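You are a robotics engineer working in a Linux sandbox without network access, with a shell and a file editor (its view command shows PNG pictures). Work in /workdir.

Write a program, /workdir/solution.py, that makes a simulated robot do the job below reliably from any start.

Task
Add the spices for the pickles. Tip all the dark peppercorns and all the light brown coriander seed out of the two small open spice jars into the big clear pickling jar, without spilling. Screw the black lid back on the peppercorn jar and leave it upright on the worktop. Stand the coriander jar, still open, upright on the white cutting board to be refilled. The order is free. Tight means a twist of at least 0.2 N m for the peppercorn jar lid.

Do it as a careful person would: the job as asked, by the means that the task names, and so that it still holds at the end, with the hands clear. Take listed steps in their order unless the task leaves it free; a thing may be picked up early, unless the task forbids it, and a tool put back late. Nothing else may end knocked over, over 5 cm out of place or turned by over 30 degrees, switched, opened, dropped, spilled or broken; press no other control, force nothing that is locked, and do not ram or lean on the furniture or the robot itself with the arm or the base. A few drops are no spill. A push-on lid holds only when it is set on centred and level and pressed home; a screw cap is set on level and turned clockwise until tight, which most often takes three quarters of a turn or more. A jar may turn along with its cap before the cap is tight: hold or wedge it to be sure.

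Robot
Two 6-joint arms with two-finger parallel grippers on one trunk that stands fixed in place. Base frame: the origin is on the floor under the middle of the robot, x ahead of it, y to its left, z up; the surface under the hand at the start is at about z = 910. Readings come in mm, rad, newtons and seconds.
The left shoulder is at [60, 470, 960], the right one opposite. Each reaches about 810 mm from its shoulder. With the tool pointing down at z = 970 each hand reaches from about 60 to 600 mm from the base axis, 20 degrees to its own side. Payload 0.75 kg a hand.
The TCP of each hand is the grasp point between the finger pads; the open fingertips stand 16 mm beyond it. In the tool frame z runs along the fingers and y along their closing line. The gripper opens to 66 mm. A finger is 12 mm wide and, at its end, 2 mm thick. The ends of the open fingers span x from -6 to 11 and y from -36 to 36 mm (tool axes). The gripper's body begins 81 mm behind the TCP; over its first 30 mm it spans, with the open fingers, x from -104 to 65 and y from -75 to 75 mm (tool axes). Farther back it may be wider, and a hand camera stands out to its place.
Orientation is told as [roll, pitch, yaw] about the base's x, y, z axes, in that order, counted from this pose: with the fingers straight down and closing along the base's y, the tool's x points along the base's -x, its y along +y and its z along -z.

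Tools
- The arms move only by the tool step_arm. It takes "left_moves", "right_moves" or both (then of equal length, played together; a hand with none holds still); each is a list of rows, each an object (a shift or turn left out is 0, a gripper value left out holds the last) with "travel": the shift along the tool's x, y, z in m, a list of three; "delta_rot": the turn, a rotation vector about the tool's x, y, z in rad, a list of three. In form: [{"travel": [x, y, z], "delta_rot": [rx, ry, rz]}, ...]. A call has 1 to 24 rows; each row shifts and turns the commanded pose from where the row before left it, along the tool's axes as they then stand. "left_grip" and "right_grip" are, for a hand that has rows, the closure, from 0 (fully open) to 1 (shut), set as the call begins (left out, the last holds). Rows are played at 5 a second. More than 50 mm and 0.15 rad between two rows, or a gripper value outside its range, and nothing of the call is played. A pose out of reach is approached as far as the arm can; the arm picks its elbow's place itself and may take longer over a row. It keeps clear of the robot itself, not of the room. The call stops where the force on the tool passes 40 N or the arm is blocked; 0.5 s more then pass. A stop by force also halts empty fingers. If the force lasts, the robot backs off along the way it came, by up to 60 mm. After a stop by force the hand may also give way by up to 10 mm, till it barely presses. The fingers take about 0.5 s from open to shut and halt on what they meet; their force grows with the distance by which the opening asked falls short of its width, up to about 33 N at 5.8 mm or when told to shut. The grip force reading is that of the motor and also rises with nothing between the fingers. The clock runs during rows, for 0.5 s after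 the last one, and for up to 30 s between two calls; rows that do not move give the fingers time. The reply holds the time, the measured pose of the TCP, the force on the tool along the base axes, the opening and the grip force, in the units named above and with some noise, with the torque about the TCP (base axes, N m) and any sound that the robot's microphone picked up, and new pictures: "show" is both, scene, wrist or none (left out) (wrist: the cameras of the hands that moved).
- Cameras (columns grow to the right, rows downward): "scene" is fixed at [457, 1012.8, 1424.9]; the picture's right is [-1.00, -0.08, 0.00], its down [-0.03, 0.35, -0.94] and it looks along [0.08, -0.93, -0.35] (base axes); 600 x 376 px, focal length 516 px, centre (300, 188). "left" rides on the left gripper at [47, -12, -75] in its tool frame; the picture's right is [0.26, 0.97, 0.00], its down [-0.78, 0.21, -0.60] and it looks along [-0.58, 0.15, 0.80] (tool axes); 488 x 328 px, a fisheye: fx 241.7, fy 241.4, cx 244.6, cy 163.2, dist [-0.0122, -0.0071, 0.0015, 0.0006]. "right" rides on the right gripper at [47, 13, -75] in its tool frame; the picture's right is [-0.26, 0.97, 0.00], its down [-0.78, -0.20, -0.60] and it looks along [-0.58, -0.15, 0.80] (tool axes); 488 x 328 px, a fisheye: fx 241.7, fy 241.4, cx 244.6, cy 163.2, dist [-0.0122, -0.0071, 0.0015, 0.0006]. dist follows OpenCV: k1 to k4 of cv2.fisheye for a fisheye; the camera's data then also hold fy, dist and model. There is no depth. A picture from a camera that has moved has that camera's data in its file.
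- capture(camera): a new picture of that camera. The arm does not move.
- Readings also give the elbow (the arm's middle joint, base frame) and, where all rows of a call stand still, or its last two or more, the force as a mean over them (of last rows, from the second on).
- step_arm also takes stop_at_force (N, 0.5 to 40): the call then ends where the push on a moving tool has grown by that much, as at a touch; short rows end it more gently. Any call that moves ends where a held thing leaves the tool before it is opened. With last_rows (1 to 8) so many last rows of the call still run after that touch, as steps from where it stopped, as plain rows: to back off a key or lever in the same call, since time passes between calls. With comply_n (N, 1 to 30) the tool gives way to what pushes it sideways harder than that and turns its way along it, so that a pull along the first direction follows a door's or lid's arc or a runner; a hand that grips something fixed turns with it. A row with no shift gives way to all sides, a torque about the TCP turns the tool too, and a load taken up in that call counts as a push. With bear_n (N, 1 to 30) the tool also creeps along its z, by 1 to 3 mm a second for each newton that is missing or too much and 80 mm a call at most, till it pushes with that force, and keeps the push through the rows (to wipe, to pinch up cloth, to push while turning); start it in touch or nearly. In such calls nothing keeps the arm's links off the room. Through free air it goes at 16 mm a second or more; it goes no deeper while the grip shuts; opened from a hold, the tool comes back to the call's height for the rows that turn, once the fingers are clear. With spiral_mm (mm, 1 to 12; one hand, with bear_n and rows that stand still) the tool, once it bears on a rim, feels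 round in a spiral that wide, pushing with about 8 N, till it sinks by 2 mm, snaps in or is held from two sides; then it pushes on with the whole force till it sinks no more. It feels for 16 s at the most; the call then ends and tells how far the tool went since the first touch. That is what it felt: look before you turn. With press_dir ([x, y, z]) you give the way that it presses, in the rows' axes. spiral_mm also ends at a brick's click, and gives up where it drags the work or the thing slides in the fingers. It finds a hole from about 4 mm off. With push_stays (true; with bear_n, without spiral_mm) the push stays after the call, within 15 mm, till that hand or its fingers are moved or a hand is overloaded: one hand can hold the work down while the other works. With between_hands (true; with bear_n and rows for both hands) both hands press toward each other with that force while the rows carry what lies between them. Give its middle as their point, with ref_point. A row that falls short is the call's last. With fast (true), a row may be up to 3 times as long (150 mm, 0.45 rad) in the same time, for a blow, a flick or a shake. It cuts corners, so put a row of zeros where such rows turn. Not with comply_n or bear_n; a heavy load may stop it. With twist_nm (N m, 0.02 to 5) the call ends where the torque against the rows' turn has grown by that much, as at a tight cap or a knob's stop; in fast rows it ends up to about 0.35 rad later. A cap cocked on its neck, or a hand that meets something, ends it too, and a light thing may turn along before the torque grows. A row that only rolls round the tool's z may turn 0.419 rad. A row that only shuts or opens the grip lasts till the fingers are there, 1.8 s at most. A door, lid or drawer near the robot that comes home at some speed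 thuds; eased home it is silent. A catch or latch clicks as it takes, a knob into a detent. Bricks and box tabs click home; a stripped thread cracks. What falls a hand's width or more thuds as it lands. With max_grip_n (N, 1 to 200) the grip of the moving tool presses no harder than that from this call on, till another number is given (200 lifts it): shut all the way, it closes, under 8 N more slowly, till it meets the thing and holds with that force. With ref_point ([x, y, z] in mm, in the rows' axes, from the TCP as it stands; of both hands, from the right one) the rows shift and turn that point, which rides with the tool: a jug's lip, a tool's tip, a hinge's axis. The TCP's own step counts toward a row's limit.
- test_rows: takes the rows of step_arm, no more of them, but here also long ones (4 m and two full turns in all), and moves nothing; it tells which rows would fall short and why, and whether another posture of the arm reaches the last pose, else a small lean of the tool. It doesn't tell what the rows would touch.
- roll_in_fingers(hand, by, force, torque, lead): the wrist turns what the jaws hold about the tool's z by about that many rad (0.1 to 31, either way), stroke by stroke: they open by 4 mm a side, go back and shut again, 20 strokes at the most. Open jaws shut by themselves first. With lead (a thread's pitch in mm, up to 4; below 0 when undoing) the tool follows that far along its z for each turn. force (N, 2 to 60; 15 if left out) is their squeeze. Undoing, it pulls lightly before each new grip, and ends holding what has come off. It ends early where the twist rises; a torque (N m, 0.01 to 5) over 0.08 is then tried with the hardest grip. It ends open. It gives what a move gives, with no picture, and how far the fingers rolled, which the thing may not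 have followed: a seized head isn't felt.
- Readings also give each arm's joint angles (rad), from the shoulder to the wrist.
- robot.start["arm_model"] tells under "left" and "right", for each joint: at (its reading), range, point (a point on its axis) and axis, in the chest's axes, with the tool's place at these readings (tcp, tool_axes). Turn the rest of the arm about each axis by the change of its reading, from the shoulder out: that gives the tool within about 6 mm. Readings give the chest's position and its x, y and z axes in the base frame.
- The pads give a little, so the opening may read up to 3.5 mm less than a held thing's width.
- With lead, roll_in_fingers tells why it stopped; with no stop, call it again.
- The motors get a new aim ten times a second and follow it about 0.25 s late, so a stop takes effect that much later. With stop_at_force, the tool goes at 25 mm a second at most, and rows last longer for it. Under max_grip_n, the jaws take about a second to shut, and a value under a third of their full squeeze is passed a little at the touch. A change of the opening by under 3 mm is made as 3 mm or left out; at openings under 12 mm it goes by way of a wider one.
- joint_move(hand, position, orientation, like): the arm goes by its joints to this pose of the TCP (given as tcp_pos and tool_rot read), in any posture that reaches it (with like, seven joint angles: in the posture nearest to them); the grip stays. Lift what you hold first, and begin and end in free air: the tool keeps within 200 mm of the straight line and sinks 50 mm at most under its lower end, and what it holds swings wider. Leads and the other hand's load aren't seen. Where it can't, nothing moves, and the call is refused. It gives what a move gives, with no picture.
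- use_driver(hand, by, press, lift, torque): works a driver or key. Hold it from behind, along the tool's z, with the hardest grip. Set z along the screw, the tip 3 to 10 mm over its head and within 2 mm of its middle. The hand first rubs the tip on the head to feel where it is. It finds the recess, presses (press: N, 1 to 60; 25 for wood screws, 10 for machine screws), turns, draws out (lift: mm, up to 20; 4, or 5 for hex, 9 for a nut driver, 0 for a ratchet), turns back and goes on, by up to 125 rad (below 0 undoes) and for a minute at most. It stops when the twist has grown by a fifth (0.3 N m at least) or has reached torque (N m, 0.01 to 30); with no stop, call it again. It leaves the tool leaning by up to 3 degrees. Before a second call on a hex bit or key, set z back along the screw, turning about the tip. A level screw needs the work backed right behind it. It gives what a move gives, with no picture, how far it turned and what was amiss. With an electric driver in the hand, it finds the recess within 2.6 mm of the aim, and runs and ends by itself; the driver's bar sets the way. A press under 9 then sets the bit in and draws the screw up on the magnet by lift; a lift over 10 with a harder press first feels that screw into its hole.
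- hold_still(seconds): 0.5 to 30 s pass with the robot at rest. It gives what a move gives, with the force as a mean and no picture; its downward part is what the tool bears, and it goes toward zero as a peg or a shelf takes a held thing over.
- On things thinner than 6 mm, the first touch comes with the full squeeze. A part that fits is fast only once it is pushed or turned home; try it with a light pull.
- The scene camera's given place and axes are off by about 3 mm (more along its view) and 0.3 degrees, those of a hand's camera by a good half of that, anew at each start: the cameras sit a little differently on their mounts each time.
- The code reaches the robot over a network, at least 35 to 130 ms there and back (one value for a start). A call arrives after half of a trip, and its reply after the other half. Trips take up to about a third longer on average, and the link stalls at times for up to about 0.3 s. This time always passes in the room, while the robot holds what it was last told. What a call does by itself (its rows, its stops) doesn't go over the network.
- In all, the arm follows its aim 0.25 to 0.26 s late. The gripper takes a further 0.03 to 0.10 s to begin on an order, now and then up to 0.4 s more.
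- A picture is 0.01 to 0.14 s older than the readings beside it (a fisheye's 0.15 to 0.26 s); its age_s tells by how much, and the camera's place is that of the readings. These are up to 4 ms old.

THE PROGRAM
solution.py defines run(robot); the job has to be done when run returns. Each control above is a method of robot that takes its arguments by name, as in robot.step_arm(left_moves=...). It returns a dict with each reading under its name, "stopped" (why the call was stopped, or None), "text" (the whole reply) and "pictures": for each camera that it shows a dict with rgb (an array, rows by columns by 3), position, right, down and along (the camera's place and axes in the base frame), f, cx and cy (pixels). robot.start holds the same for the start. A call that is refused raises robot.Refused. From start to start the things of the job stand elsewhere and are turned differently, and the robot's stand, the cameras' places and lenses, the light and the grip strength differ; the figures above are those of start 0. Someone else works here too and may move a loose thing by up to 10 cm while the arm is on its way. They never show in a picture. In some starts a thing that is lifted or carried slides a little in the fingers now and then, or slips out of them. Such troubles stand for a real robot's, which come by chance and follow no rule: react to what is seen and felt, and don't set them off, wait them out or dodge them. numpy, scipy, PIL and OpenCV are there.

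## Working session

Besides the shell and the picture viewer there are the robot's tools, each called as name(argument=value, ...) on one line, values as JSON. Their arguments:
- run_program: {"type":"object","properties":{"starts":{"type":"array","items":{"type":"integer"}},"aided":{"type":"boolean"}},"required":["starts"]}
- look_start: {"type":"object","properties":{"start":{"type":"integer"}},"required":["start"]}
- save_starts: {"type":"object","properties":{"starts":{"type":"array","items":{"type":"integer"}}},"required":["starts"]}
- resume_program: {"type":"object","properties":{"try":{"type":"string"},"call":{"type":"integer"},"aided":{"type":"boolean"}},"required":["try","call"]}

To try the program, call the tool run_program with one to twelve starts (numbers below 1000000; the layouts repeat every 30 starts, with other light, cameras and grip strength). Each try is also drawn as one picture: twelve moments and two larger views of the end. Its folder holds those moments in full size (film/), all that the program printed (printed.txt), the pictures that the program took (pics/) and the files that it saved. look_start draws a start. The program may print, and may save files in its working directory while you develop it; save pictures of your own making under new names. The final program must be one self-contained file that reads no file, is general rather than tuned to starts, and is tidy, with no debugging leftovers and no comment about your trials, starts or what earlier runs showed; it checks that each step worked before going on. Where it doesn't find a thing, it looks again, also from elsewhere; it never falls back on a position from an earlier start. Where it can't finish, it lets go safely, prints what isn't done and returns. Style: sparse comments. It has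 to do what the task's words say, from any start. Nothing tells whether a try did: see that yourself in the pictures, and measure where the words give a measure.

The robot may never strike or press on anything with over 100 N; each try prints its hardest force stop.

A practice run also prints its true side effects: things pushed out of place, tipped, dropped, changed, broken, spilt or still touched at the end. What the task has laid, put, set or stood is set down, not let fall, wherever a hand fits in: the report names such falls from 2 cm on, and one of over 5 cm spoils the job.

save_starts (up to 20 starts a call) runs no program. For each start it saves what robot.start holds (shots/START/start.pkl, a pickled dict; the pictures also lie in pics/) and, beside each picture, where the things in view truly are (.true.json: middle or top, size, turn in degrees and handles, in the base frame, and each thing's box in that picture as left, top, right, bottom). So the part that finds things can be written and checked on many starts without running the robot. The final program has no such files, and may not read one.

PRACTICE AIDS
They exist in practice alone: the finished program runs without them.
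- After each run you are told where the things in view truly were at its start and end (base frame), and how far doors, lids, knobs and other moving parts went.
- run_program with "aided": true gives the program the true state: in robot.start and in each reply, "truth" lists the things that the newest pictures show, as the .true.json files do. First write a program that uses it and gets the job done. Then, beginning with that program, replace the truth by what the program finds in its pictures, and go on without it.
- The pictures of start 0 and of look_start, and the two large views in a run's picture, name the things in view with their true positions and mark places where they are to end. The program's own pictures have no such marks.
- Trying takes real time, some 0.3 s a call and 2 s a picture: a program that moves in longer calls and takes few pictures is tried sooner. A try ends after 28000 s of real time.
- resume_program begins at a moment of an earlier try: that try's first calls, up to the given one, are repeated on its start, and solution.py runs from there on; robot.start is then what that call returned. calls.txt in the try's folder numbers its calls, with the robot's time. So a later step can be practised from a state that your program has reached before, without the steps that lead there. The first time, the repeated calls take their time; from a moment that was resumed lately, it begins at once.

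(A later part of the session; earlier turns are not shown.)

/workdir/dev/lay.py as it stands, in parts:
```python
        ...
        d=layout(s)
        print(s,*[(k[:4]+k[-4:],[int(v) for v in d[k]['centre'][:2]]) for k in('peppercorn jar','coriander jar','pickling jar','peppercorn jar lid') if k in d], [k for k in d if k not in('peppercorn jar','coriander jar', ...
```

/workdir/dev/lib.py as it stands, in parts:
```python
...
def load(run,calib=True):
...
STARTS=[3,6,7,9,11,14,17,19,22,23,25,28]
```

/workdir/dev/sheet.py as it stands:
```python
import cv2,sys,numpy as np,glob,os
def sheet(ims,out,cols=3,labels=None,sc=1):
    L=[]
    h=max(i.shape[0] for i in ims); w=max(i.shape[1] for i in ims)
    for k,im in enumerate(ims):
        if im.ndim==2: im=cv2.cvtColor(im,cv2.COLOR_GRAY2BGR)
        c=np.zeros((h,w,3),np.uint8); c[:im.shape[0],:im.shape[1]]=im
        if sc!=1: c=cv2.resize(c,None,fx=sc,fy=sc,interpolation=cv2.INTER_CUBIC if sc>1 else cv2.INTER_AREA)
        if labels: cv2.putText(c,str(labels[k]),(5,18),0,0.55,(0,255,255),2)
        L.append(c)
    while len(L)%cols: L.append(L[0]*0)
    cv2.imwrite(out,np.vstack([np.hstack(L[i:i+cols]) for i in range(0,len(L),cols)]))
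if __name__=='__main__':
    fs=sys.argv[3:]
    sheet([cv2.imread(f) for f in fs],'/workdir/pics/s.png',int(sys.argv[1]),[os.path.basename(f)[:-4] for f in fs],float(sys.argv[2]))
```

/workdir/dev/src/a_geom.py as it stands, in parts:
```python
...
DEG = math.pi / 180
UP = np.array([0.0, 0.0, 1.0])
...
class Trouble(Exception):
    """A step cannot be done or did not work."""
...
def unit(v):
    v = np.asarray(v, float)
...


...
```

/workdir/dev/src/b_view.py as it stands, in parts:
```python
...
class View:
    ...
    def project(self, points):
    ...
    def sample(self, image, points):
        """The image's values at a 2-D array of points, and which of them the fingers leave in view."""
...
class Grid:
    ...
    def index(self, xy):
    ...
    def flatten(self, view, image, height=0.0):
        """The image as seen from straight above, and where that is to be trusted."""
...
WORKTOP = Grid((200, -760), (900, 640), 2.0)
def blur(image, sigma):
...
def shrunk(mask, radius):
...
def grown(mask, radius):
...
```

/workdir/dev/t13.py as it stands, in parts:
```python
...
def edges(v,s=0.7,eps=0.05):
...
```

View /workdir/pics/s.png

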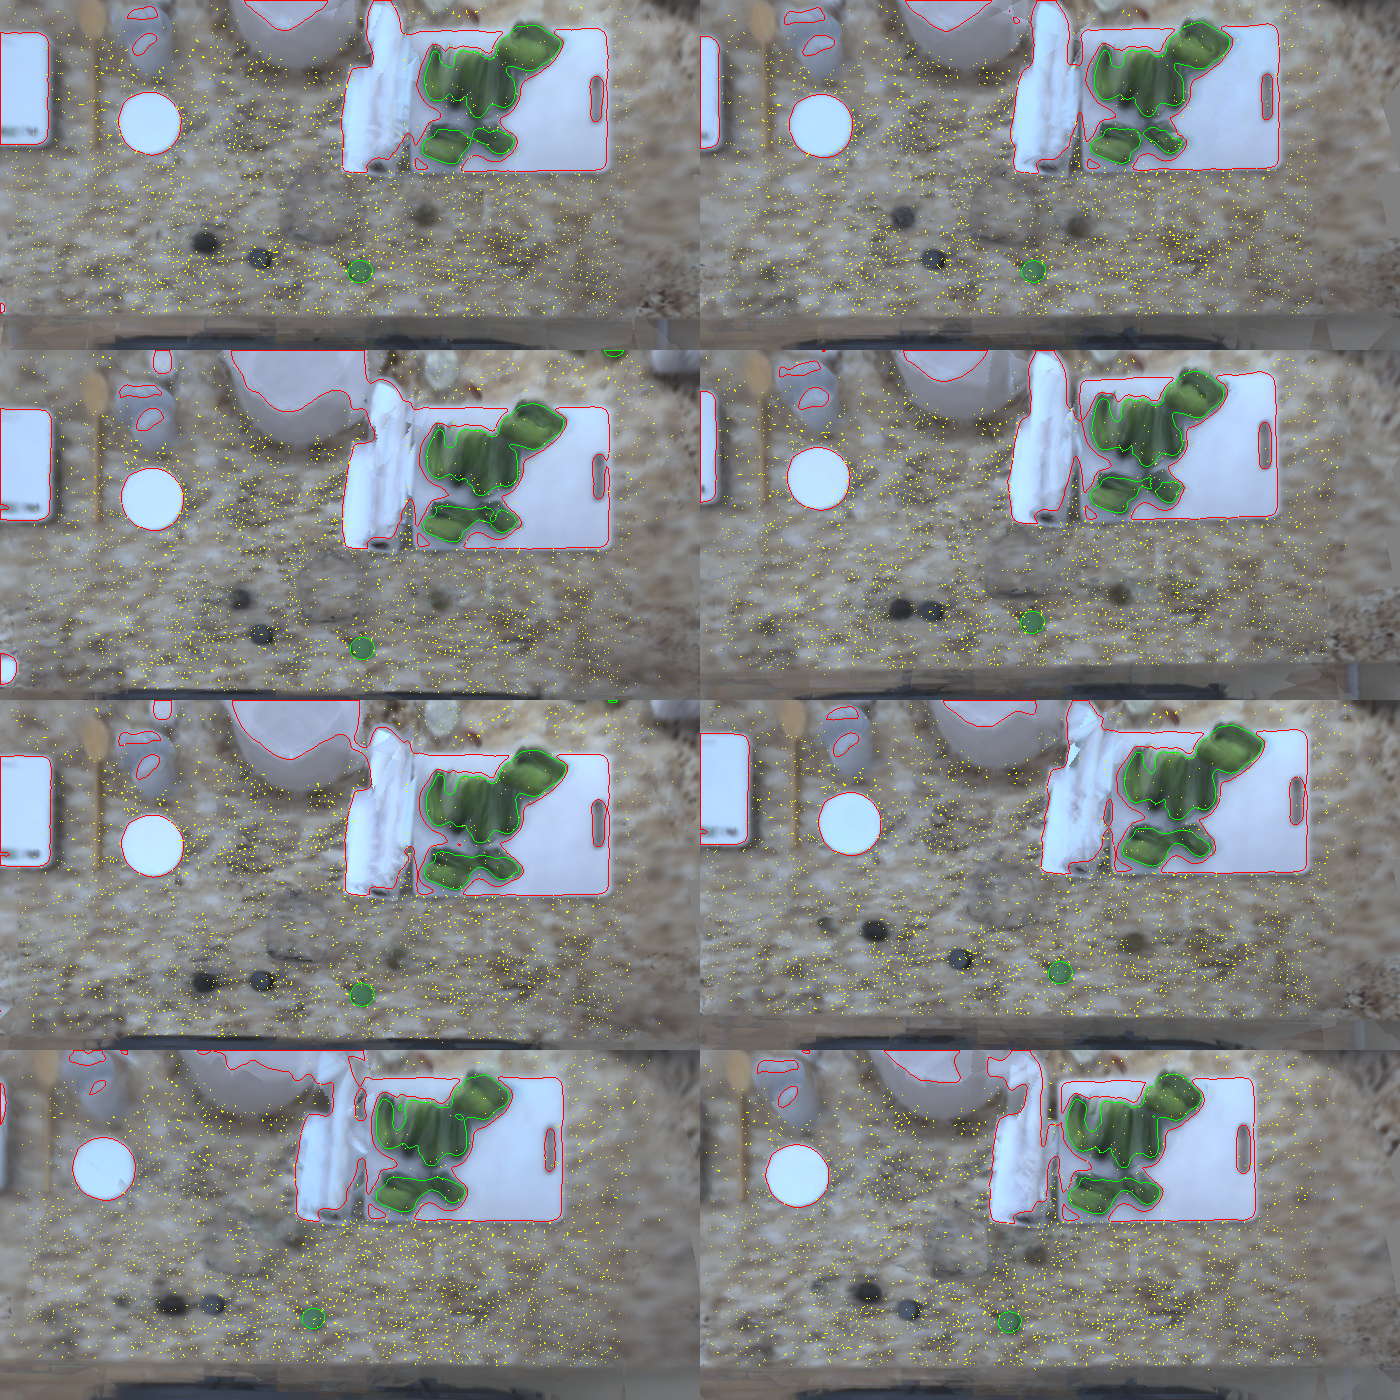

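```bash
cd /workdir/dev; cat > t18.py <<'E'
exec(open('lib.py').read())
for s in STARTS:
    L=pickle.load(open(f'/workdir/runs/015_start{s}/log.pkl','rb')); last={}
    for k,(n,kw,r) in enumerate(L):
        for t in r.get('truth',[]) or []:
            if 'centre' in t:
                c=np.array(t['centre'])
                if t['name'] in last and np.linalg.norm(c-last[t['name']])>3: print(s,k,r['t'],t['name'],last[t['name']],c)
                last[t['name']]=c
st=L[0][2]; print(st['arm_model']['left']['range'],st['arm_model']['left']['at'])
E
python3 t18.py
cat > src/d_scene.py <<'E'


# ---------------------------------------------------------------- the things

def ring(radius, height, count, span=180):
    """Points and tangents of a level circle, `span` degrees to each side of the viewer (at +x)."""
    a = ((np.arange(count) + 0.5) * 2 / count - 1) * span * DEG
    return np.c_[radius * np.cos(a), radius * np.sin(a), np.full(count, height), -np.sin(a), np.cos(a), 0 * a]


def flanks(low, high, count):
    """Points and tangents of both sides of a silhouette, from one (radius, height) to another."""
    side = np.c_[np.linspace((0, *low), (0, *high), count),
                 np.tile(unit(np.subtract((0, *high), (0, *low))), (count, 1))]
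    return np.vstack([side, side * [1, -1, 1, 1, -1, 1]])


def lattice(*spans):
    """All whole-numbered points within these spans of zero."""
    return np.array(list(itertools.product(*(range(-n, n + 1) for n in spans))), float)


class Thing:
    """A round thing: its bulk as (radius, height) drums, its edges, and where its tint shows."""

    def __init__(self, name, bulk, edges, tinted, plain, tint):
        self.name, self.bulk, self.tint = name, bulk, np.array(tint)
        self.radius, self.height = bulk[0][0], bulk[-1][1]
        self.edges, self.tinted, self.plain = np.vstack(edges), tinted[:, :3], plain[:, :3]
        self.foot = None

    def score(self, views, feet, axes=UP, tint=1.0):
        """How well the views agree with the thing standing at each of these feet."""
        feet, axes = np.broadcast_arrays(np.atleast_2d(feet), axes)
        total, weight = np.zeros((2, len(feet)))
        for view in views:
            middles = feet + axes * self.edges[:, 2].mean()
            eye = view.T[:3, 3] - middles
            far = np.linalg.norm(eye, axis=1)
            use = view.sample(view.gray, middles[:, None])[1][:, 0] & (far < 650)
            if not use.any():
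                continue
            side = unit(np.cross(axes[use], eye[use]))
            frames = np.stack([np.cross(side, axes[use]), side, axes[use]], axis=1)
            foot = feet[use, None]
            points = foot + self.edges[:, :3] @ frames
            dx, dy = unit(view.project(points + self.edges[:, 3:] @ frames) - view.project(points)).transpose(2, 0, 1)
            edge, seen = view.sample(view.edges, points)
            agree = np.mean(seen * (edge[..., 0] * (dx * dx - dy * dy) + edge[..., 1] * 2 * dx * dy), axis=1)
            if tint:
                (on, free_on), (off, free_off) = (view.sample(view.colour, foot + marks @ frames)
                                                  for marks in (self.tinted, self.plain))
                contrast = (on.mean(axis=1) - off.mean(axis=1)) @ self.tint
                agree += tint * np.minimum(contrast, 0.15) * (free_on.all(axis=1) & free_off.all(axis=1))
            near = np.minimum(1, (330 / far[use]) ** 2)
            total[use] += near * agree
            weight[use] += near * seen.mean(axis=1)
        return total / (weight + 0.15 * len(views))


GREEN = np.array([-1.0, 2.0, -1.0])
SPICE_EDGES = [ring(18.6, 77.7, 20), ring(24, 43.5, 10), flanks((24, 47), (24, 61), 3),
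               flanks((23, 66), (19.5, 73), 2), flanks((21.5, 8), (21.5, 20), 2)]
LID_EDGES = [ring(20, 15, 20), ring(20, 0, 8, 90)]


def spice_jar(name, tint):
    return Thing(name, [(24, 93)], SPICE_EDGES, ring(18.6, 77.7, 8), flanks((32, 45), (30, 80), 3), tint)


def small_lid(name, tint):
    return Thing(name, [(20, 15)], LID_EDGES, ring(12, 15, 6), ring(30, 7, 8), tint)


def pickling_jar():
    return Thing("pickling jar", [(80, 150), (58, 190)], [ring(53, 189, 48)],
                 ring(53, 189, 16), ring(66, 189, 16), (-0.2, 0, 0.1))


BOARD_HEIGHT = 10.0
CLUTTER_HEIGHT = 90.0


def depth(mask):
    """How far each cell of the worktop grid lies inside the mask."""
    return ndimage.distance_transform_edt(mask) * WORKTOP.cell


def opened(mask, radius):
    return depth(depth(mask) <= radius) <= radius


def closed(mask, radius):
    return ~opened(~mask, radius)


def read_map(field, points):
    return ndimage.map_coordinates(field, np.moveaxis(WORKTOP.index(points), -1, 0), order=1, mode="nearest")


class Room:
    """Distance maps of the worktop, the white board and the clutter, from the colours seen on them."""

    def __init__(self, views, specks):
        cells = np.round(WORKTOP.index(specks)).astype(int)
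        stone = np.zeros(WORKTOP.shape, bool)
        stone[tuple(cells[((cells >= 0) & (cells < WORKTOP.shape)).all(axis=1)].T)] = True
        layers = []
        for view in views:
            colour, seen = WORKTOP.flatten(view, view.colour, BOARD_HEIGHT)
            if (seen & stone).sum() > 30:
                colour -= np.median(colour[seen & grown(stone, 5)], axis=0)
                layers.append(np.ma.array(colour, mask=np.dstack([~seen] * 3)))
        colour = blur(np.ma.median(np.ma.stack(layers), axis=0).filled(0), 3)
        blue, bright = colour[..., 2] - colour[..., 0], colour.mean(axis=2)
        pale, green = (blue > 0.2) & (bright > 0.15), colour @ GREEN > 0.24

        slabs, count = ndimage.label(opened(closed(pale | green, 24), 100))
        if not count:
            raise Trouble("the white board is not seen")
        slab = slabs == 1 + np.argmax(ndimage.sum(pale * bright, slabs, 1 + np.arange(count)))
        board = depth(~slab) < 45
        clutter = (opened(closed((blue > 0.2) | green, 10), 26) & ~board) | (closed(green, 20) & board)

        top = np.zeros(WORKTOP.shape, np.uint8)
        cv2.fillConvexPoly(top, cv2.convexHull(cv2.findNonZero(opened(closed(stone, 40), 30).astype(np.uint8))), 1)
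        self.to_edge = depth(np.pad(top, 1))[1:-1, 1:-1]
        self.to_clutter = depth(~clutter)
        self.to_board = depth(~(board & pale | slab))
        self.on_board = depth(board & pale)
E
cat > t19.py <<'E'
exec(open('lib.py').read())
ims=[]
for s in STARTS:
    L,arms,V=load(f'015_start{s}'); sp=L[0][1]['specks']; t0=time.time()
    R=Room(V,sp); print(s,time.time()-t0,R.on_board.max())
    st=[]
    for v in V:
        im,seen=WORKTOP.flatten(v,v.rgb.astype(np.float32),10); im[~seen]=np.nan; st.append(im)
    import warnings; warnings.simplefilter('ignore')
    im=np.nan_to_num(np.nanmedian(st,0)).astype(np.uint8)
    for mk,c in ((R.to_edge>0,(255,255,0)),(R.to_clutter==0,(255,0,0)),(R.to_board==0,(0,0,255)),(R.on_board>60,(0,255,0))): im[mk&~shrunk(mk,1)]=c
    ims.append(im[::-1,::-1,::-1])
sheet(ims,'/workdir/pics/s.png',3,STARTS,0.75)
E
python3 t19.py
```

```text
3 0 0.0 pickling cucumber [ 610. -337.  934.] [ 586. -239.  935.]
3 0 0.0 pickling cucumber [ 586. -239.  935.] [ 617. -255.  934.]
3 1 3.6 pickling cucumber [ 617. -255.  934.] [ 610. -337.  934.]
3 1 3.6 pickling cucumber [ 610. -337.  934.] [ 586. -239.  935.]
3 1 3.6 pickling cucumber [ 586. -239.  935.] [ 617. -255.  934.]
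3 2 4.3 pickling cucumber [ 617. -255.  934.] [ 610. -337.  934.]
3 2 4.3 pickling cucumber [ 610. -337.  934.] [ 586. -239.  935.]
3 2 4.3 pickling cucumber [ 586. -239.  935.] [ 617. -255.  934.]
3 3 9.3 pickling cucumber [ 617. -255.  934.] [ 610. -337.  934.]
3 3 9.3 pickling cucumber [ 610. -337.  934.] [ 586. -239.  935.]
3 3 9.3 pickling cucumber [ 586. -239.  935.] [ 617. -255.  934.]
3 4 10.1 pickling cucumber [ 617. -255.  934.] [ 610. -337.  934.]
3 4 10.1 pickling cucumber [ 610. -337.  934.] [ 586. -239.  935.]
3 4 10.1 pickling cucumber [ 586. -239.  935.] [ 617. -255.  934.]
3 5 15.5 pickling cucumber [ 617. -255.  934.] [ 610. -337.  934.]
3 5 15.5 pickling cucumber [ 610. -337.  934.] [ 586. -239.  935.]
3 5 15.5 pickling cucumber [ 586. -239.  935.] [ 617. -255.  934.]
3 6 16.3 pickling cucumber [ 617. -255.  934.] [ 610. -337.  934.]
3 6 16.3 pickling cucumber [ 610. -337.  934.] [ 586. -239.  935.]
3 6 16.3 pickling cucumber [ 586. -239.  935.] [ 617. -255.  934.]
3 7 17.0 pickling cucumber [ 617. -255.  934.] [ 610. -337.  934.]
3 7 17.0 pickling cucumber [ 610. -337.  934.] [ 586. -239.  935.]
3 7 17.0 pickling cucumber [ 586. -239.  935.] [ 617. -255.  934.]
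3 8 19.0 pickling cucumber [ 617. -255.  934.] [ 610. -337.  934.]
3 8 19.0 pickling cucumber [ 610. -337.  934.] [ 586. -239.  935.]
3 8 19.0 pickling cucumber [ 586. -239.  935.] [ 617. -255.  934.]
3 9 19.8 pickling cucumber [ 617. -255.  934.] [ 610. -337.  934.]
3 9 19.8 pickling cucumber [ 610. -337.  934.] [ 586. -239.  935.]
3 9 19.8 pickling cucumber [ 586. -239.  935.] [ 617. -255.  934.]
3 10 22.4 pickling cucumber [ 617. -255.  934.] [ 610. -337.  934.]
3 10 22.4 pickling cucumber [ 610. -337.  934.] [ 586. -239.  935.]
3 10 22.4 pickling cucumber [ 586. -239.  935.] [ 617. -255.  934.]
3 11 23.1 pickling cucumber [ 617. -255.  934.] [ 610. -337.  934.]
3 11 23.1 pickling cucumber [ 610. -337.  934.] [ 586. -239.  935.]
3 11 23.1 pickling cucumber [ 586. -239.  935.] [ 617. -255.  934.]
3 12 28.5 pickling cucumber [ 617. -255.  934.] [ 610. -337.  934.]
3 12 28.5 pickling cucumber [ 610. -337.  934.] [ 586. -239.  935.]
3 12 28.5 pickling cucumber [ 586. -239.  935.] [ 617. -255.  934.]
3 13 29.9 pickling cucumber [ 617. -255.  934.] [ 610. -337.  934.]
3 13 29.9 pickling cucumber [ 610. -337.  934.] [ 586. -239.  935.]
3 13 29.9 pickling cucumber [ 586. -239.  935.] [ 617. -255.  934.]
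3 14 30.7 pickling cucumber [ 617. -255.  934.] [ 610. -337.  934.]
3 14 30.7 pickling cucumber [ 610. -337.  934.] [ 586. -239.  935.]
3 14 30.7 pickling cucumber [ 586. -239.  935.] [ 617. -255.  934.]
3 15 35.0 pickling cucumber [ 617. -255.  934.] [ 610. -337.  934.]
3 15 35.0 pickling cucumber [ 610. -337.  934.] [ 586. -239.  935.]
3 15 35.0 pickling cucumber [ 586. -239.  935.] [ 617. -255.  934.]
3 16 35.8 pickling cucumber [ 617. -255.  934.] [ 610. -337.  934.]
3 16 35.8 pickling cucumber [ 610. -337.  934.] [ 586. -239.  935.]
3 16 35.8 pickling cucumber [ 586. -239.  935.] [ 617. -255.  934.]
3 17 37.6 pickling cucumber [ 617. -255.  934.] [ 610. -337.  934.]
3 17 37.6 pickling cucumber [ 610. -337.  934.] [ 586. -239.  935.]
3 17 37.6 pickling cucumber [ 586. -239.  935.] [ 617. -255.  934.]
3 18 38.4 pickling cucumber [ 617. -255.  934.] [ 610. -337.  934.]
3 18 38.4 pickling cucumber [ 610. -337.  934.] [ 586. -239.  935.]
3 18 38.4 pickling cucumber [ 586. -239.  935.] [ 617. -255.  934.]
3 19 42.5 pickling cucumber [ 617. -255.  934.] [ 610. -337.  934.]
3 19 42.5 pickling cucumber [ 610. -337.  934.] [ 586. -239.  935.]
3 19 42.5 pickling cucumber [ 586. -239.  935.] [ 617. -255.  934.]
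3 20 46.1 pickling cucumber [ 617. -255.  934.] [ 586. -239.  935.]
3 20 46.1 pickling cucumber [ 586. -239.  935.] [ 610. -337.  934.]
3 20 46.1 pickling cucumber [ 610. -337.  934.] [ 617. -255.  934.]
3 20 46.1 pickling cucumber [ 617. -255.  934.] [ 709. -313.  936.]
3 20 46.1 pickling cucumber [ 709. -313.  936.] [ 711. -361.  935.]
3 20 46.1 pickling cucumber [ 711. -361.  935.] [ 723. -275.  936.]
3 21 46.9 pickling cucumber [ 723. -275.  936.] [ 586. -239.  935.]
3 21 46.9 pickling cucumber [ 586. -239.  935.] [ 610. -337.  934.]
3 21 46.9 pickling cucumber [ 610. -337.  934.] [ 617. -255.  934.]
3 21 46.9 pickling cucumber [ 617. -255.  934.] [ 709. -313.  936.]
3 21 46.9 pickling cucumber [ 709. -313.  936.] [ 711. -361.  935.]
3 21 46.9 pickling cucumber [ 711. -361.  935.] [ 723. -275.  936.]
3 24 58.0 pickling cucumber [ 723. -275.  936.] [ 586. -239.  935.]
3 24 58.0 pickling cucumber [ 586. -239.  935.] [ 617. -255.  934.]
3 24 58.0 pickling cucumber [ 617. -255.  934.] [ 610. -337.  934.]
3 24 58.0 pickling cucumber [ 610. -337.  934.] [ 709. -313.  936.]
3 24 58.0 pickling cucumber [ 709. -313.  936.] [ 723. -275.  936.]
3 24 58.0 pickling cucumber [ 723. -275.  936.] [ 711. -361.  935.]
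3 24 58.0 pickling cucumber [ 711. -361.  935.] [ 739. -224.  935.]
3 25 58.8 pickling cucumber [ 739. -224.  935.] [ 586. -239.  935.]
3 25 58.8 pickling cucumber [ 586. -239.  935.] [ 617. -255.  934.]
3 25 58.8 pickling cucumber [ 617. -255.  934.] [ 610. -337.  934.]
3 25 58.8 pickling cucumber [ 610. -337.  934.] [ 709. -313.  936.]
3 25 58.8 pickling cucumber [ 709. -313.  936.] [ 723. -275.  936.]
3 25 58.8 pickling cucumber [ 723. -275.  936.] [ 711. -361.  935.]
3 26 59.6 pickling cucumber [ 711. -361.  935.] [ 586. -239.  935.]
3 26 59.6 pickling cucumber [ 586. -239.  935.] [ 617. -255.  934.]
3 26 59.6 pickling cucumber [ 617. -255.  934.] [ 610. -337.  934.]
3 26 59.6 pickling cucumber [ 610. -337.  934.] [ 709. -313.  936.]
3 26 59.6 pickling cucumber [ 709. -313.  936.] [ 723. -275.  936.]
3 26 59.6 pickling cucumber [ 723. -275.  936.] [ 711. -361.  935.]
3 26 59.6 pickling cucumber [ 711. -361.  935.] [ 739. -224.  935.]
3 27 61.6 pickling cucumber [ 739. -224.  935.] [ 586. -239.  935.]
3 27 61.6 pickling cucumber [ 586. -239.  935.] [ 617. -255.  934.]
3 28 62.4 pickling cucumber [ 617. -255.  934.] [ 586. -239.  935.]
3 34 77.4 pickling cucumber [ 586. -239.  935.] [ 617. -255.  934.]
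3 34 77.4 pickling cucumber [ 617. -255.  934.] [ 610. -337.  934.]
3 34 77.4 pickling cucumber [ 610. -337.  934.] [ 709. -313.  936.]
3 34 77.4 pickling cucumber [ 709. -313.  936.] [ 723. -275.  936.]
3 35 78.2 pickling cucumber [ 723. -275.  936.] [ 586. -239.  935.]
3 35 78.2 pickling cucumber [ 586. -239.  935.] [ 617. -255.  934.]
3 35 78.2 pickling cucumber [ 617. -255.  934.] [ 610. -337.  934.]
3 35 78.2 pickling cucumber [ 610. -337.  934.] [ 709. -313.  936.]
3 35 78.2 pickling cucumber [ 709. -313.  936.] [ 723. -275.  936.]
3 36 80.0 pickling cucumber [ 723. -275.  936.] [ 586. -239.  935.]
3 38 84.9 pickling cucumber [ 586. -239.  935.] [ 610. -337.  934.]
3 38 84.9 pickling cucumber [ 610. -337.  934.] [ 586. -239.  935.]
3 38 84.9 pickling cucumber [ 586. -239.  935.] [ 617. -255.  934.]
6 0 0.0 pickling cucumber [ 636. -339.  935.] [ 660. -437.  934.]
6 0 0.0 pickling cucumber [ 660. -437.  934.] [ 667. -355.  934.]
6 1 3.6 pickling cucumber [ 667. -355.  934.] [ 636. -339.  935.]
6 1 3.6 pickling cucumber [ 636. -339.  935.] [ 660. -437.  934.]
6 1 3.6 pickling cucumber [ 660. -437.  934.] [ 667. -355.  934.]
6 2 4.5 pickling cucumber [ 667. -355.  934.] [ 636. -339.  935.]
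6 2 4.5 pickling cucumber [ 636. -339.  935.] [ 660. -437.  934.]
6 2 4.5 pickling cucumber [ 660. -437.  934.] [ 667. -355.  934.]
6 3 9.5 pickling cucumber [ 667. -355.  934.] [ 636. -339.  935.]
6 3 9.5 pickling cucumber [ 636. -339.  935.] [ 660. -437.  934.]
6 3 9.5 pickling cucumber [ 660. -437.  934.] [ 667. -355.  934.]
6 4 10.4 pickling cucumber [ 667. -355.  934.] [ 636. -339.  935.]
6 4 10.4 pickling cucumber [ 636. -339.  935.] [ 660. -437.  934.]
6 4 10.4 pickling cucumber [ 660. -437.  934.] [ 667. -355.  934.]
6 5 16.0 pickling cucumber [ 667. -355.  934.] [ 636. -339.  935.]
6 5 16.0 pickling cucumber [ 636. -339.  935.] [ 660. -437.  934.]
6 5 16.0 pickling cucumber [ 660. -437.  934.] [ 667. -355.  934.]
6 6 16.9 pickling cucumber [ 667. -355.  934.] [ 636. -339.  935.]
6 6 16.9 pickling cucumber [ 636. -339.  935.] [ 660. -437.  934.]
6 6 16.9 pickling cucumber [ 660. -437.  934.] [ 667. -355.  934.]
6 7 17.8 pickling cucumber [ 667. -355.  934.] [ 636. -339.  935.]
6 7 17.8 pickling cucumber [ 636. -339.  935.] [ 660. -437.  934.]
6 7 17.8 pickling cucumber [ 660. -437.  934.] [ 667. -355.  934.]
6 8 20.0 pickling cucumber [ 667. -355.  934.] [ 636. -339.  935.]
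6 8 20.0 pickling cucumber [ 636. -339.  935.] [ 660. -437.  934.]
6 8 20.0 pickling cucumber [ 660. -437.  934.] [ 667. -355.  934.]
6 9 20.9 pickling cucumber [ 667. -355.  934.] [ 636. -339.  935.]
6 9 20.9 pickling cucumber [ 636. -339.  935.] [ 660. -437.  934.]
6 9 20.9 pickling cucumber [ 660. -437.  934.] [ 667. -355.  934.]
6 10 23.6 pickling cucumber [ 667. -355.  934.] [ 636. -339.  935.]
6 10 23.6 pickling cucumber [ 636. -339.  935.] [ 660. -437.  934.]
6 10 23.6 pickling cucumber [ 660. -437.  934.] [ 667. -355.  934.]
6 11 24.4 pickling cucumber [ 667. -355.  934.] [ 636. -339.  935.]
6 11 24.4 pickling cucumber [ 636. -339.  935.] [ 660. -437.  934.]
6 11 24.4 pickling cucumber [ 660. -437.  934.] [ 667. -355.  934.]
6 12 29.9 pickling cucumber [ 667. -355.  934.] [ 636. -339.  935.]
6 12 29.9 pickling cucumber [ 636. -339.  935.] [ 660. -437.  934.]
6 12 29.9 pickling cucumber [ 660. -437.  934.] [ 667. -355.  934.]
6 13 31.4 pickling cucumber [ 667. -355.  934.] [ 636. -339.  935.]
6 13 31.4 pickling cucumber [ 636. -339.  935.] [ 660. -437.  934.]
6 13 31.4 pickling cucumber [ 660. -437.  934.] [ 667. -355.  934.]
6 14 32.2 pickling cucumber [ 667. -355.  934.] [ 636. -339.  935.]
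6 14 32.2 pickling cucumber [ 636. -339.  935.] [ 660. -437.  934.]
6 14 32.2 pickling cucumber [ 660. -437.  934.] [ 667. -355.  934.]
6 15 36.7 pickling cucumber [ 667. -355.  934.] [ 636. -339.  935.]
6 15 36.7 pickling cucumber [ 636. -339.  935.] [ 660. -437.  934.]
6 15 36.7 pickling cucumber [ 660. -437.  934.] [ 667. -355.  934.]
6 16 37.5 pickling cucumber [ 667. -355.  934.] [ 636. -339.  935.]
6 16 37.5 pickling cucumber [ 636. -339.  935.] [ 660. -437.  934.]
6 16 37.5 pickling cucumber [ 660. -437.  934.] [ 667. -355.  934.]
6 17 39.4 pickling cucumber [ 667. -355.  934.] [ 636. -339.  935.]
6 17 39.4 pickling cucumber [ 636. -339.  935.] [ 660. -437.  934.]
6 17 39.4 pickling cucumber [ 660. -437.  934.] [ 667. -355.  934.]
6 18 40.2 pickling cucumber [ 667. -355.  934.] [ 636. -339.  935.]
6 18 40.2 pickling cucumber [ 636. -339.  935.] [ 660. -437.  934.]
6 18 40.2 pickling cucumber [ 660. -437.  934.] [ 667. -355.  934.]
6 19 44.5 pickling cucumber [ 667. -355.  934.] [ 636. -339.  935.]
6 19 44.5 pickling cucumber [ 636. -339.  935.] [ 660. -437.  934.]
6 19 44.5 pickling cucumber [ 660. -437.  934.] [ 667. -355.  934.]
6 20 48.1 pickling cucumber [ 667. -355.  934.] [ 636. -339.  935.]
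6 20 48.1 pickling cucumber [ 636. -339.  935.] [ 667. -355.  934.]
6 20 48.1 pickling cucumber [ 667. -355.  934.] [ 660. -437.  934.]
6 21 48.9 pickling cucumber [ 660. -437.  934.] [ 636. -339.  935.]
6 21 48.9 pickling cucumber [ 636. -339.  935.] [ 667. -355.  934.]
6 21 48.9 pickling cucumber [ 667. -355.  934.] [ 660. -437.  934.]
6 24 60.4 pickling cucumber [ 660. -437.  934.] [ 636. -339.  935.]
6 24 60.4 pickling cucumber [ 636. -339.  935.] [ 667. -355.  934.]
6 24 60.4 pickling cucumber [ 667. -355.  934.] [ 660. -437.  934.]
6 25 61.2 pickling cucumber [ 660. -437.  934.] [ 636. -339.  935.]
6 25 61.2 pickling cucumber [ 636. -339.  935.] [ 667. -355.  934.]
6 25 61.2 pickling cucumber [ 667. -355.  934.] [ 660. -437.  934.]
6 26 62.1 pickling cucumber [ 660. -437.  934.] [ 636. -339.  935.]
6 26 62.1 pickling cucumber [ 636. -339.  935.] [ 667. -355.  934.]
6 26 62.1 pickling cucumber [ 667. -355.  934.] [ 660. -437.  934.]
6 34 80.5 pickling cucumber [ 660. -437.  934.] [ 636. -339.  935.]
6 34 80.5 pickling cucumber [ 636. -339.  935.] [ 667. -355.  934.]
6 35 81.3 pickling cucumber [ 667. -355.  934.] [ 636. -339.  935.]
6 35 81.3 pickling cucumber [ 636. -339.  935.] [ 667. -355.  934.]
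6 38 88.3 pickling cucumber [ 667. -355.  934.] [ 636. -339.  935.]
6 38 88.3 pickling cucumber [ 636. -339.  935.] [ 660. -437.  934.]
6 38 88.3 pickling cucumber [ 660. -437.  934.] [ 667. -355.  934.]
7 20 46.2 pickling cucumber [ 610. -287.  934.] [ 586. -189.  935.]
7 20 46.2 pickling cucumber [ 586. -189.  935.] [ 617. -205.  934.]
7 20 46.2 pickling cucumber [ 617. -205.  934.] [ 711. -311.  935.]
7 20 46.2 pickling cucumber [ 711. -311.  935.] [ 709. -263.  936.]
7 21 46.9 pickling cucumber [ 709. -263.  936.] [ 610. -287.  934.]
7 21 46.9 pickling cucumber [ 610. -287.  934.] [ 586. -189.  935.]
7 21 46.9 pickling cucumber [ 586. -189.  935.] [ 617. -205.  934.]
7 21 46.9 pickling cucumber [ 617. -205.  934.] [ 711. -311.  935.]
7 21 46.9 pickling cucumber [ 711. -311.  935.] [ 709. -263.  936.]
7 24 58.2 pickling cucumber [ 709. -263.  936.] [ 586. -189.  935.]
7 24 58.2 pickling cucumber [ 586. -189.  935.] [ 610. -287.  934.]
7 24 58.2 pickling cucumber [ 610. -287.  934.] [ 617. -205.  934.]
7 24 58.2 pickling cucumber [ 617. -205.  934.] [ 709. -263.  936.]
7 24 58.2 pickling cucumber [ 709. -263.  936.] [ 711. -311.  935.]
7 24 58.2 pickling cucumber [ 711. -311.  935.] [ 723. -225.  936.]
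7 25 59.0 pickling cucumber [ 723. -225.  936.] [ 586. -189.  935.]
7 25 59.0 pickling cucumber [ 586. -189.  935.] [ 610. -287.  934.]
7 25 59.0 pickling cucumber [ 610. -287.  934.] [ 617. -205.  934.]
7 25 59.0 pickling cucumber [ 617. -205.  934.] [ 709. -263.  936.]
7 25 59.0 pickling cucumber [ 709. -263.  936.] [ 711. -311.  935.]
7 25 59.0 pickling cucumber [ 711. -311.  935.] [ 723. -225.  936.]
7 26 59.7 pickling cucumber [ 723. -225.  936.] [ 586. -189.  935.]
7 26 59.7 pickling cucumber [ 586. -189.  935.] [ 610. -287.  934.]
7 26 59.7 pickling cucumber [ 610. -287.  934.] [ 617. -205.  934.]
7 26 59.7 pickling cucumber [ 617. -205.  934.] [ 709. -263.  936.]
7 26 59.7 pickling cucumber [ 709. -263.  936.] [ 711. -311.  935.]
7 26 59.7 pickling cucumber [ 711. -311.  935.] [ 723. -225.  936.]
7 27 61.7 pickling cucumber [ 723. -225.  936.] [ 586. -189.  935.]
7 27 61.7 pickling cucumber [ 586. -189.  935.] [ 617. -205.  934.]
7 28 62.5 pickling cucumber [ 617. -205.  934.] [ 586. -189.  935.]
7 28 62.5 pickling cucumber [ 586. -189.  935.] [ 617. -205.  934.]
7 34 77.5 pickling cucumber [ 617. -205.  934.] [ 586. -189.  935.]
7 34 77.5 pickling cucumber [ 586. -189.  935.] [ 617. -205.  934.]
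7 34 77.5 pickling cucumber [ 617. -205.  934.] [ 610. -287.  934.]
< truncated lines 223-708 >
22 34 78.5 pickling cucumber [ 536. -239.  935.] [ 567. -255.  934.]
22 34 78.5 pickling cucumber [ 567. -255.  934.] [ 560. -337.  934.]
22 34 78.5 pickling cucumber [ 560. -337.  934.] [ 659. -313.  936.]
22 34 78.5 pickling cucumber [ 659. -313.  936.] [ 673. -275.  936.]
22 34 78.5 pickling cucumber [ 673. -275.  936.] [ 689. -224.  935.]
22 35 80.3 pickling cucumber [ 689. -224.  935.] [ 536. -239.  935.]
22 35 80.3 pickling cucumber [ 536. -239.  935.] [ 567. -255.  934.]
22 35 80.3 pickling cucumber [ 567. -255.  934.] [ 560. -337.  934.]
22 36 81.1 pickling cucumber [ 560. -337.  934.] [ 536. -239.  935.]
22 36 81.1 pickling cucumber [ 536. -239.  935.] [ 567. -255.  934.]
22 36 81.1 pickling cucumber [ 567. -255.  934.] [ 560. -337.  934.]
22 37 85.3 pickling cucumber [ 560. -337.  934.] [ 536. -239.  935.]
22 37 85.3 pickling cucumber [ 536. -239.  935.] [ 567. -255.  934.]
22 37 85.3 pickling cucumber [ 567. -255.  934.] [ 661. -361.  935.]
23 20 46.7 pickling cucumber [ 610. -237.  934.] [ 586. -139.  935.]
23 20 46.7 pickling cucumber [ 586. -139.  935.] [ 617. -155.  934.]
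23 20 46.7 pickling cucumber [ 617. -155.  934.] [ 711. -261.  935.]
23 20 46.7 pickling cucumber [ 711. -261.  935.] [ 709. -213.  936.]
23 21 47.5 pickling cucumber [ 709. -213.  936.] [ 610. -237.  934.]
23 21 47.5 pickling cucumber [ 610. -237.  934.] [ 586. -139.  935.]
23 21 47.5 pickling cucumber [ 586. -139.  935.] [ 617. -155.  934.]
23 21 47.5 pickling cucumber [ 617. -155.  934.] [ 711. -261.  935.]
23 21 47.5 pickling cucumber [ 711. -261.  935.] [ 709. -213.  936.]
23 24 58.8 pickling cucumber [ 709. -213.  936.] [ 610. -237.  934.]
23 24 58.8 pickling cucumber [ 610. -237.  934.] [ 586. -139.  935.]
23 24 58.8 pickling cucumber [ 586. -139.  935.] [ 617. -155.  934.]
23 24 58.8 pickling cucumber [ 617. -155.  934.] [ 711. -261.  935.]
23 24 58.8 pickling cucumber [ 711. -261.  935.] [ 709. -213.  936.]
23 24 58.8 pickling cucumber [ 709. -213.  936.] [ 723. -175.  936.]
23 25 59.6 pickling cucumber [ 723. -175.  936.] [ 610. -237.  934.]
23 25 59.6 pickling cucumber [ 610. -237.  934.] [ 586. -139.  935.]
23 25 59.6 pickling cucumber [ 586. -139.  935.] [ 617. -155.  934.]
23 25 59.6 pickling cucumber [ 617. -155.  934.] [ 709. -213.  936.]
23 25 59.6 pickling cucumber [ 709. -213.  936.] [ 711. -261.  935.]
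23 25 59.6 pickling cucumber [ 711. -261.  935.] [ 723. -175.  936.]
23 26 60.4 pickling cucumber [ 723. -175.  936.] [ 610. -237.  934.]
23 26 60.4 pickling cucumber [ 610. -237.  934.] [ 586. -139.  935.]
23 26 60.4 pickling cucumber [ 586. -139.  935.] [ 617. -155.  934.]
23 26 60.4 pickling cucumber [ 617. -155.  934.] [ 709. -213.  936.]
23 26 60.4 pickling cucumber [ 709. -213.  936.] [ 711. -261.  935.]
23 26 60.4 pickling cucumber [ 711. -261.  935.] [ 723. -175.  936.]
23 27 62.4 pickling cucumber [ 723. -175.  936.] [ 586. -139.  935.]
23 27 62.4 pickling cucumber [ 586. -139.  935.] [ 617. -155.  934.]
23 27 62.4 pickling cucumber [ 617. -155.  934.] [ 610. -237.  934.]
23 28 63.2 pickling cucumber [ 610. -237.  934.] [ 586. -139.  935.]
23 28 63.2 pickling cucumber [ 586. -139.  935.] [ 617. -155.  934.]
23 28 63.2 pickling cucumber [ 617. -155.  934.] [ 610. -237.  934.]
23 34 78.5 pickling cucumber [ 610. -237.  934.] [ 586. -139.  935.]
23 34 78.5 pickling cucumber [ 586. -139.  935.] [ 610. -237.  934.]
23 34 78.5 pickling cucumber [ 610. -237.  934.] [ 617. -155.  934.]
23 34 78.5 pickling cucumber [ 617. -155.  934.] [ 709. -213.  936.]
23 34 78.5 pickling cucumber [ 709. -213.  936.] [ 711. -261.  935.]
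23 34 78.5 pickling cucumber [ 711. -261.  935.] [ 723. -175.  936.]
23 35 79.3 pickling cucumber [ 723. -175.  936.] [ 586. -139.  935.]
23 35 79.3 pickling cucumber [ 586. -139.  935.] [ 610. -237.  934.]
23 35 79.3 pickling cucumber [ 610. -237.  934.] [ 617. -155.  934.]
23 35 79.3 pickling cucumber [ 617. -155.  934.] [ 709. -213.  936.]
23 35 79.3 pickling cucumber [ 709. -213.  936.] [ 711. -261.  935.]
23 35 79.3 pickling cucumber [ 711. -261.  935.] [ 723. -175.  936.]
23 38 86.2 pickling cucumber [ 723. -175.  936.] [ 610. -237.  934.]
25 0 0.0 pickling cucumber [ 610. -337.  934.] [ 586. -239.  935.]
25 0 0.0 pickling cucumber [ 586. -239.  935.] [ 617. -255.  934.]
25 1 3.6 pickling cucumber [ 617. -255.  934.] [ 610. -337.  934.]
25 1 3.6 pickling cucumber [ 610. -337.  934.] [ 586. -239.  935.]
25 1 3.6 pickling cucumber [ 586. -239.  935.] [ 617. -255.  934.]
25 2 4.5 pickling cucumber [ 617. -255.  934.] [ 610. -337.  934.]
25 2 4.5 pickling cucumber [ 610. -337.  934.] [ 586. -239.  935.]
25 2 4.5 pickling cucumber [ 586. -239.  935.] [ 617. -255.  934.]
25 3 9.5 pickling cucumber [ 617. -255.  934.] [ 610. -337.  934.]
25 3 9.5 pickling cucumber [ 610. -337.  934.] [ 586. -239.  935.]
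25 3 9.5 pickling cucumber [ 586. -239.  935.] [ 617. -255.  934.]
25 4 10.4 pickling cucumber [ 617. -255.  934.] [ 610. -337.  934.]
25 4 10.4 pickling cucumber [ 610. -337.  934.] [ 586. -239.  935.]
25 4 10.4 pickling cucumber [ 586. -239.  935.] [ 617. -255.  934.]
25 5 15.9 pickling cucumber [ 617. -255.  934.] [ 610. -337.  934.]
25 5 15.9 pickling cucumber [ 610. -337.  934.] [ 586. -239.  935.]
25 5 15.9 pickling cucumber [ 586. -239.  935.] [ 617. -255.  934.]
25 6 16.7 pickling cucumber [ 617. -255.  934.] [ 610. -337.  934.]
25 6 16.7 pickling cucumber [ 610. -337.  934.] [ 586. -239.  935.]
25 6 16.7 pickling cucumber [ 586. -239.  935.] [ 617. -255.  934.]
25 7 17.6 pickling cucumber [ 617. -255.  934.] [ 610. -337.  934.]
25 7 17.6 pickling cucumber [ 610. -337.  934.] [ 586. -239.  935.]
25 7 17.6 pickling cucumber [ 586. -239.  935.] [ 617. -255.  934.]
25 8 19.8 pickling cucumber [ 617. -255.  934.] [ 610. -337.  934.]
25 8 19.8 pickling cucumber [ 610. -337.  934.] [ 586. -239.  935.]
25 8 19.8 pickling cucumber [ 586. -239.  935.] [ 617. -255.  934.]
25 9 20.7 pickling cucumber [ 617. -255.  934.] [ 610. -337.  934.]
25 9 20.7 pickling cucumber [ 610. -337.  934.] [ 586. -239.  935.]
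25 9 20.7 pickling cucumber [ 586. -239.  935.] [ 617. -255.  934.]
25 10 23.3 pickling cucumber [ 617. -255.  934.] [ 610. -337.  934.]
25 10 23.3 pickling cucumber [ 610. -337.  934.] [ 586. -239.  935.]
25 10 23.3 pickling cucumber [ 586. -239.  935.] [ 617. -255.  934.]
25 11 24.2 pickling cucumber [ 617. -255.  934.] [ 610. -337.  934.]
25 11 24.2 pickling cucumber [ 610. -337.  934.] [ 586. -239.  935.]
25 11 24.2 pickling cucumber [ 586. -239.  935.] [ 617. -255.  934.]
25 12 29.7 pickling cucumber [ 617. -255.  934.] [ 610. -337.  934.]
25 12 29.7 pickling cucumber [ 610. -337.  934.] [ 586. -239.  935.]
25 12 29.7 pickling cucumber [ 586. -239.  935.] [ 617. -255.  934.]
25 13 30.9 pickling cucumber [ 617. -255.  934.] [ 610. -337.  934.]
25 13 30.9 pickling cucumber [ 610. -337.  934.] [ 586. -239.  935.]
25 13 30.9 pickling cucumber [ 586. -239.  935.] [ 617. -255.  934.]
25 14 31.8 pickling cucumber [ 617. -255.  934.] [ 610. -337.  934.]
25 14 31.8 pickling cucumber [ 610. -337.  934.] [ 586. -239.  935.]
25 14 31.8 pickling cucumber [ 586. -239.  935.] [ 617. -255.  934.]
25 15 36.2 pickling cucumber [ 617. -255.  934.] [ 610. -337.  934.]
25 15 36.2 pickling cucumber [ 610. -337.  934.] [ 586. -239.  935.]
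25 15 36.2 pickling cucumber [ 586. -239.  935.] [ 617. -255.  934.]
25 16 37.1 pickling cucumber [ 617. -255.  934.] [ 610. -337.  934.]
25 16 37.1 pickling cucumber [ 610. -337.  934.] [ 586. -239.  935.]
25 16 37.1 pickling cucumber [ 586. -239.  935.] [ 617. -255.  934.]
25 17 39.0 pickling cucumber [ 617. -255.  934.] [ 610. -337.  934.]
25 17 39.0 pickling cucumber [ 610. -337.  934.] [ 586. -239.  935.]
25 17 39.0 pickling cucumber [ 586. -239.  935.] [ 617. -255.  934.]
25 18 39.8 pickling cucumber [ 617. -255.  934.] [ 610. -337.  934.]
25 18 39.8 pickling cucumber [ 610. -337.  934.] [ 586. -239.  935.]
25 18 39.8 pickling cucumber [ 586. -239.  935.] [ 617. -255.  934.]
25 19 44.2 pickling cucumber [ 617. -255.  934.] [ 610. -337.  934.]
25 19 44.2 pickling cucumber [ 610. -337.  934.] [ 586. -239.  935.]
25 19 44.2 pickling cucumber [ 586. -239.  935.] [ 617. -255.  934.]
25 20 48.0 pickling cucumber [ 617. -255.  934.] [ 586. -239.  935.]
25 20 48.0 pickling cucumber [ 586. -239.  935.] [ 610. -337.  934.]
25 20 48.0 pickling cucumber [ 610. -337.  934.] [ 617. -255.  934.]
25 20 48.0 pickling cucumber [ 617. -255.  934.] [ 709. -313.  936.]
25 20 48.0 pickling cucumber [ 709. -313.  936.] [ 711. -361.  935.]
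25 20 48.0 pickling cucumber [ 711. -361.  935.] [ 723. -275.  936.]
25 21 48.8 pickling cucumber [ 723. -275.  936.] [ 586. -239.  935.]
25 21 48.8 pickling cucumber [ 586. -239.  935.] [ 610. -337.  934.]
25 21 48.8 pickling cucumber [ 610. -337.  934.] [ 617. -255.  934.]
25 21 48.8 pickling cucumber [ 617. -255.  934.] [ 709. -313.  936.]
25 21 48.8 pickling cucumber [ 709. -313.  936.] [ 711. -361.  935.]
25 21 48.8 pickling cucumber [ 711. -361.  935.] [ 723. -275.  936.]
25 24 60.1 pickling cucumber [ 723. -275.  936.] [ 586. -239.  935.]
25 24 60.1 pickling cucumber [ 586. -239.  935.] [ 617. -255.  934.]
25 24 60.1 pickling cucumber [ 617. -255.  934.] [ 610. -337.  934.]
25 24 60.1 pickling cucumber [ 610. -337.  934.] [ 709. -313.  936.]
25 24 60.1 pickling cucumber [ 709. -313.  936.] [ 723. -275.  936.]
25 24 60.1 pickling cucumber [ 723. -275.  936.] [ 711. -361.  935.]
25 24 60.1 pickling cucumber [ 711. -361.  935.] [ 739. -224.  935.]
25 25 61.0 pickling cucumber [ 739. -224.  935.] [ 586. -239.  935.]
25 25 61.0 pickling cucumber [ 586. -239.  935.] [ 617. -255.  934.]
25 25 61.0 pickling cucumber [ 617. -255.  934.] [ 610. -337.  934.]
25 25 61.0 pickling cucumber [ 610. -337.  934.] [ 709. -313.  936.]
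25 25 61.0 pickling cucumber [ 709. -313.  936.] [ 723. -275.  936.]
25 25 61.0 pickling cucumber [ 723. -275.  936.] [ 711. -361.  935.]
25 25 61.0 pickling cucumber [ 711. -361.  935.] [ 739. -224.  935.]
25 26 61.9 pickling cucumber [ 739. -224.  935.] [ 586. -239.  935.]
25 26 61.9 pickling cucumber [ 586. -239.  935.] [ 617. -255.  934.]
25 26 61.9 pickling cucumber [ 617. -255.  934.] [ 610. -337.  934.]
25 26 61.9 pickling cucumber [ 610. -337.  934.] [ 709. -313.  936.]
25 26 61.9 pickling cucumber [ 709. -313.  936.] [ 723. -275.  936.]
25 26 61.9 pickling cucumber [ 723. -275.  936.] [ 711. -361.  935.]
25 26 61.9 pickling cucumber [ 711. -361.  935.] [ 739. -224.  935.]
25 27 64.0 pickling cucumber [ 739. -224.  935.] [ 586. -239.  935.]
25 27 64.0 pickling cucumber [ 586. -239.  935.] [ 617. -255.  934.]
25 28 64.8 pickling cucumber [ 617. -255.  934.] [ 586. -239.  935.]
25 28 64.8 pickling cucumber [ 586. -239.  935.] [ 617. -255.  934.]
25 34 80.5 pickling cucumber [ 617. -255.  934.] [ 586. -239.  935.]
25 34 80.5 pickling cucumber [ 586. -239.  935.] [ 617. -255.  934.]
25 34 80.5 pickling cucumber [ 617. -255.  934.] [ 610. -337.  934.]
25 34 80.5 pickling cucumber [ 610. -337.  934.] [ 709. -313.  936.]
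25 34 80.5 pickling cucumber [ 709. -313.  936.] [ 723. -275.  936.]
25 35 81.3 pickling cucumber [ 723. -275.  936.] [ 586. -239.  935.]
25 35 81.3 pickling cucumber [ 586. -239.  935.] [ 617. -255.  934.]
25 35 81.3 pickling cucumber [ 617. -255.  934.] [ 610. -337.  934.]
25 35 81.3 pickling cucumber [ 610. -337.  934.] [ 709. -313.  936.]
25 35 81.3 pickling cucumber [ 709. -313.  936.] [ 723. -275.  936.]
25 36 83.2 pickling cucumber [ 723. -275.  936.] [ 586. -239.  935.]
25 38 88.3 pickling cucumber [ 586. -239.  935.] [ 610. -337.  934.]
25 38 88.3 pickling cucumber [ 610. -337.  934.] [ 586. -239.  935.]
25 38 88.3 pickling cucumber [ 586. -239.  935.] [ 617. -255.  934.]
28 19 45.8 pickling cucumber [ 610. -237.  934.] [ 586. -139.  935.]
28 19 45.8 pickling cucumber [ 586. -139.  935.] [ 617. -155.  934.]
28 19 45.8 pickling cucumber [ 617. -155.  934.] [ 711. -261.  935.]
28 19 45.8 pickling cucumber [ 711. -261.  935.] [ 709. -213.  936.]
28 20 46.6 pickling cucumber [ 709. -213.  936.] [ 610. -237.  934.]
28 20 46.6 pickling cucumber [ 610. -237.  934.] [ 586. -139.  935.]
28 20 46.6 pickling cucumber [ 586. -139.  935.] [ 617. -155.  934.]
28 20 46.6 pickling cucumber [ 617. -155.  934.] [ 711. -261.  935.]
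28 20 46.6 pickling cucumber [ 711. -261.  935.] [ 709. -213.  936.]
28 23 57.9 pickling cucumber [ 709. -213.  936.] [ 610. -237.  934.]
28 23 57.9 pickling cucumber [ 610. -237.  934.] [ 586. -139.  935.]
28 23 57.9 pickling cucumber [ 586. -139.  935.] [ 617. -155.  934.]
28 23 57.9 pickling cucumber [ 617. -155.  934.] [ 709. -213.  936.]
28 23 57.9 pickling cucumber [ 709. -213.  936.] [ 711. -261.  935.]
28 23 57.9 pickling cucumber [ 711. -261.  935.] [ 723. -175.  936.]
28 24 58.6 pickling cucumber [ 723. -175.  936.] [ 610. -237.  934.]
28 24 58.6 pickling cucumber [ 610. -237.  934.] [ 586. -139.  935.]
28 24 58.6 pickling cucumber [ 586. -139.  935.] [ 617. -155.  934.]
28 24 58.6 pickling cucumber [ 617. -155.  934.] [ 709. -213.  936.]
28 24 58.6 pickling cucumber [ 709. -213.  936.] [ 711. -261.  935.]
28 24 58.6 pickling cucumber [ 711. -261.  935.] [ 723. -175.  936.]
28 25 60.6 pickling cucumber [ 723. -175.  936.] [ 586. -139.  935.]
28 25 60.6 pickling cucumber [ 586. -139.  935.] [ 617. -155.  934.]
28 25 60.6 pickling cucumber [ 617. -155.  934.] [ 610. -237.  934.]
28 26 61.5 pickling cucumber [ 610. -237.  934.] [ 586. -139.  935.]
28 26 61.5 pickling cucumber [ 586. -139.  935.] [ 617. -155.  934.]
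28 26 61.5 pickling cucumber [ 617. -155.  934.] [ 610. -237.  934.]
28 32 76.7 pickling cucumber [ 610. -237.  934.] [ 586. -139.  935.]
28 32 76.7 pickling cucumber [ 586. -139.  935.] [ 610. -237.  934.]
28 32 76.7 pickling cucumber [ 610. -237.  934.] [ 617. -155.  934.]
28 32 76.7 pickling cucumber [ 617. -155.  934.] [ 709. -213.  936.]
28 32 76.7 pickling cucumber [ 709. -213.  936.] [ 711. -261.  935.]
28 33 77.5 pickling cucumber [ 711. -261.  935.] [ 586. -139.  935.]
28 33 77.5 pickling cucumber [ 586. -139.  935.] [ 610. -237.  934.]
28 33 77.5 pickling cucumber [ 610. -237.  934.] [ 617. -155.  934.]
28 33 77.5 pickling cucumber [ 617. -155.  934.] [ 709. -213.  936.]
28 33 77.5 pickling cucumber [ 709. -213.  936.] [ 711. -261.  935.]
28 36 84.3 pickling cucumber [ 711. -261.  935.] [ 610. -237.  934.]
[[-3.05433, 3.05433], [-1.81514, 1.22173], [0.0, 0.0], [0.03491, 3.10669], [-3.05433, 3.05433], [-1.8326, 2.19911], [-3.05433, 3.05433]] [-0.00209, -0.33545, 0.0, 1.58371, 0.00087, 1.89997, -0.00367]
3 1.8378312587738037 79.2464510246358
6 1.613621473312378 76.94153624668537
7 1.4692554473876953 81.70679286326198
9 1.1264705657958984 79.62411694957753
11 1.3876214027404785 79.62411694957753
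14 1.4435439109802246 81.04319835741924
17 1.2764968872070312 80.89499366462674
19 1.1448044776916504 80.99382692526635
22 1.1146364212036133 78.23042886243178
23 1.171570062637329 82.87339742040264
25 1.1554393768310547 80.52328855678958
28 1.234269142150879 79.12016177940993
```

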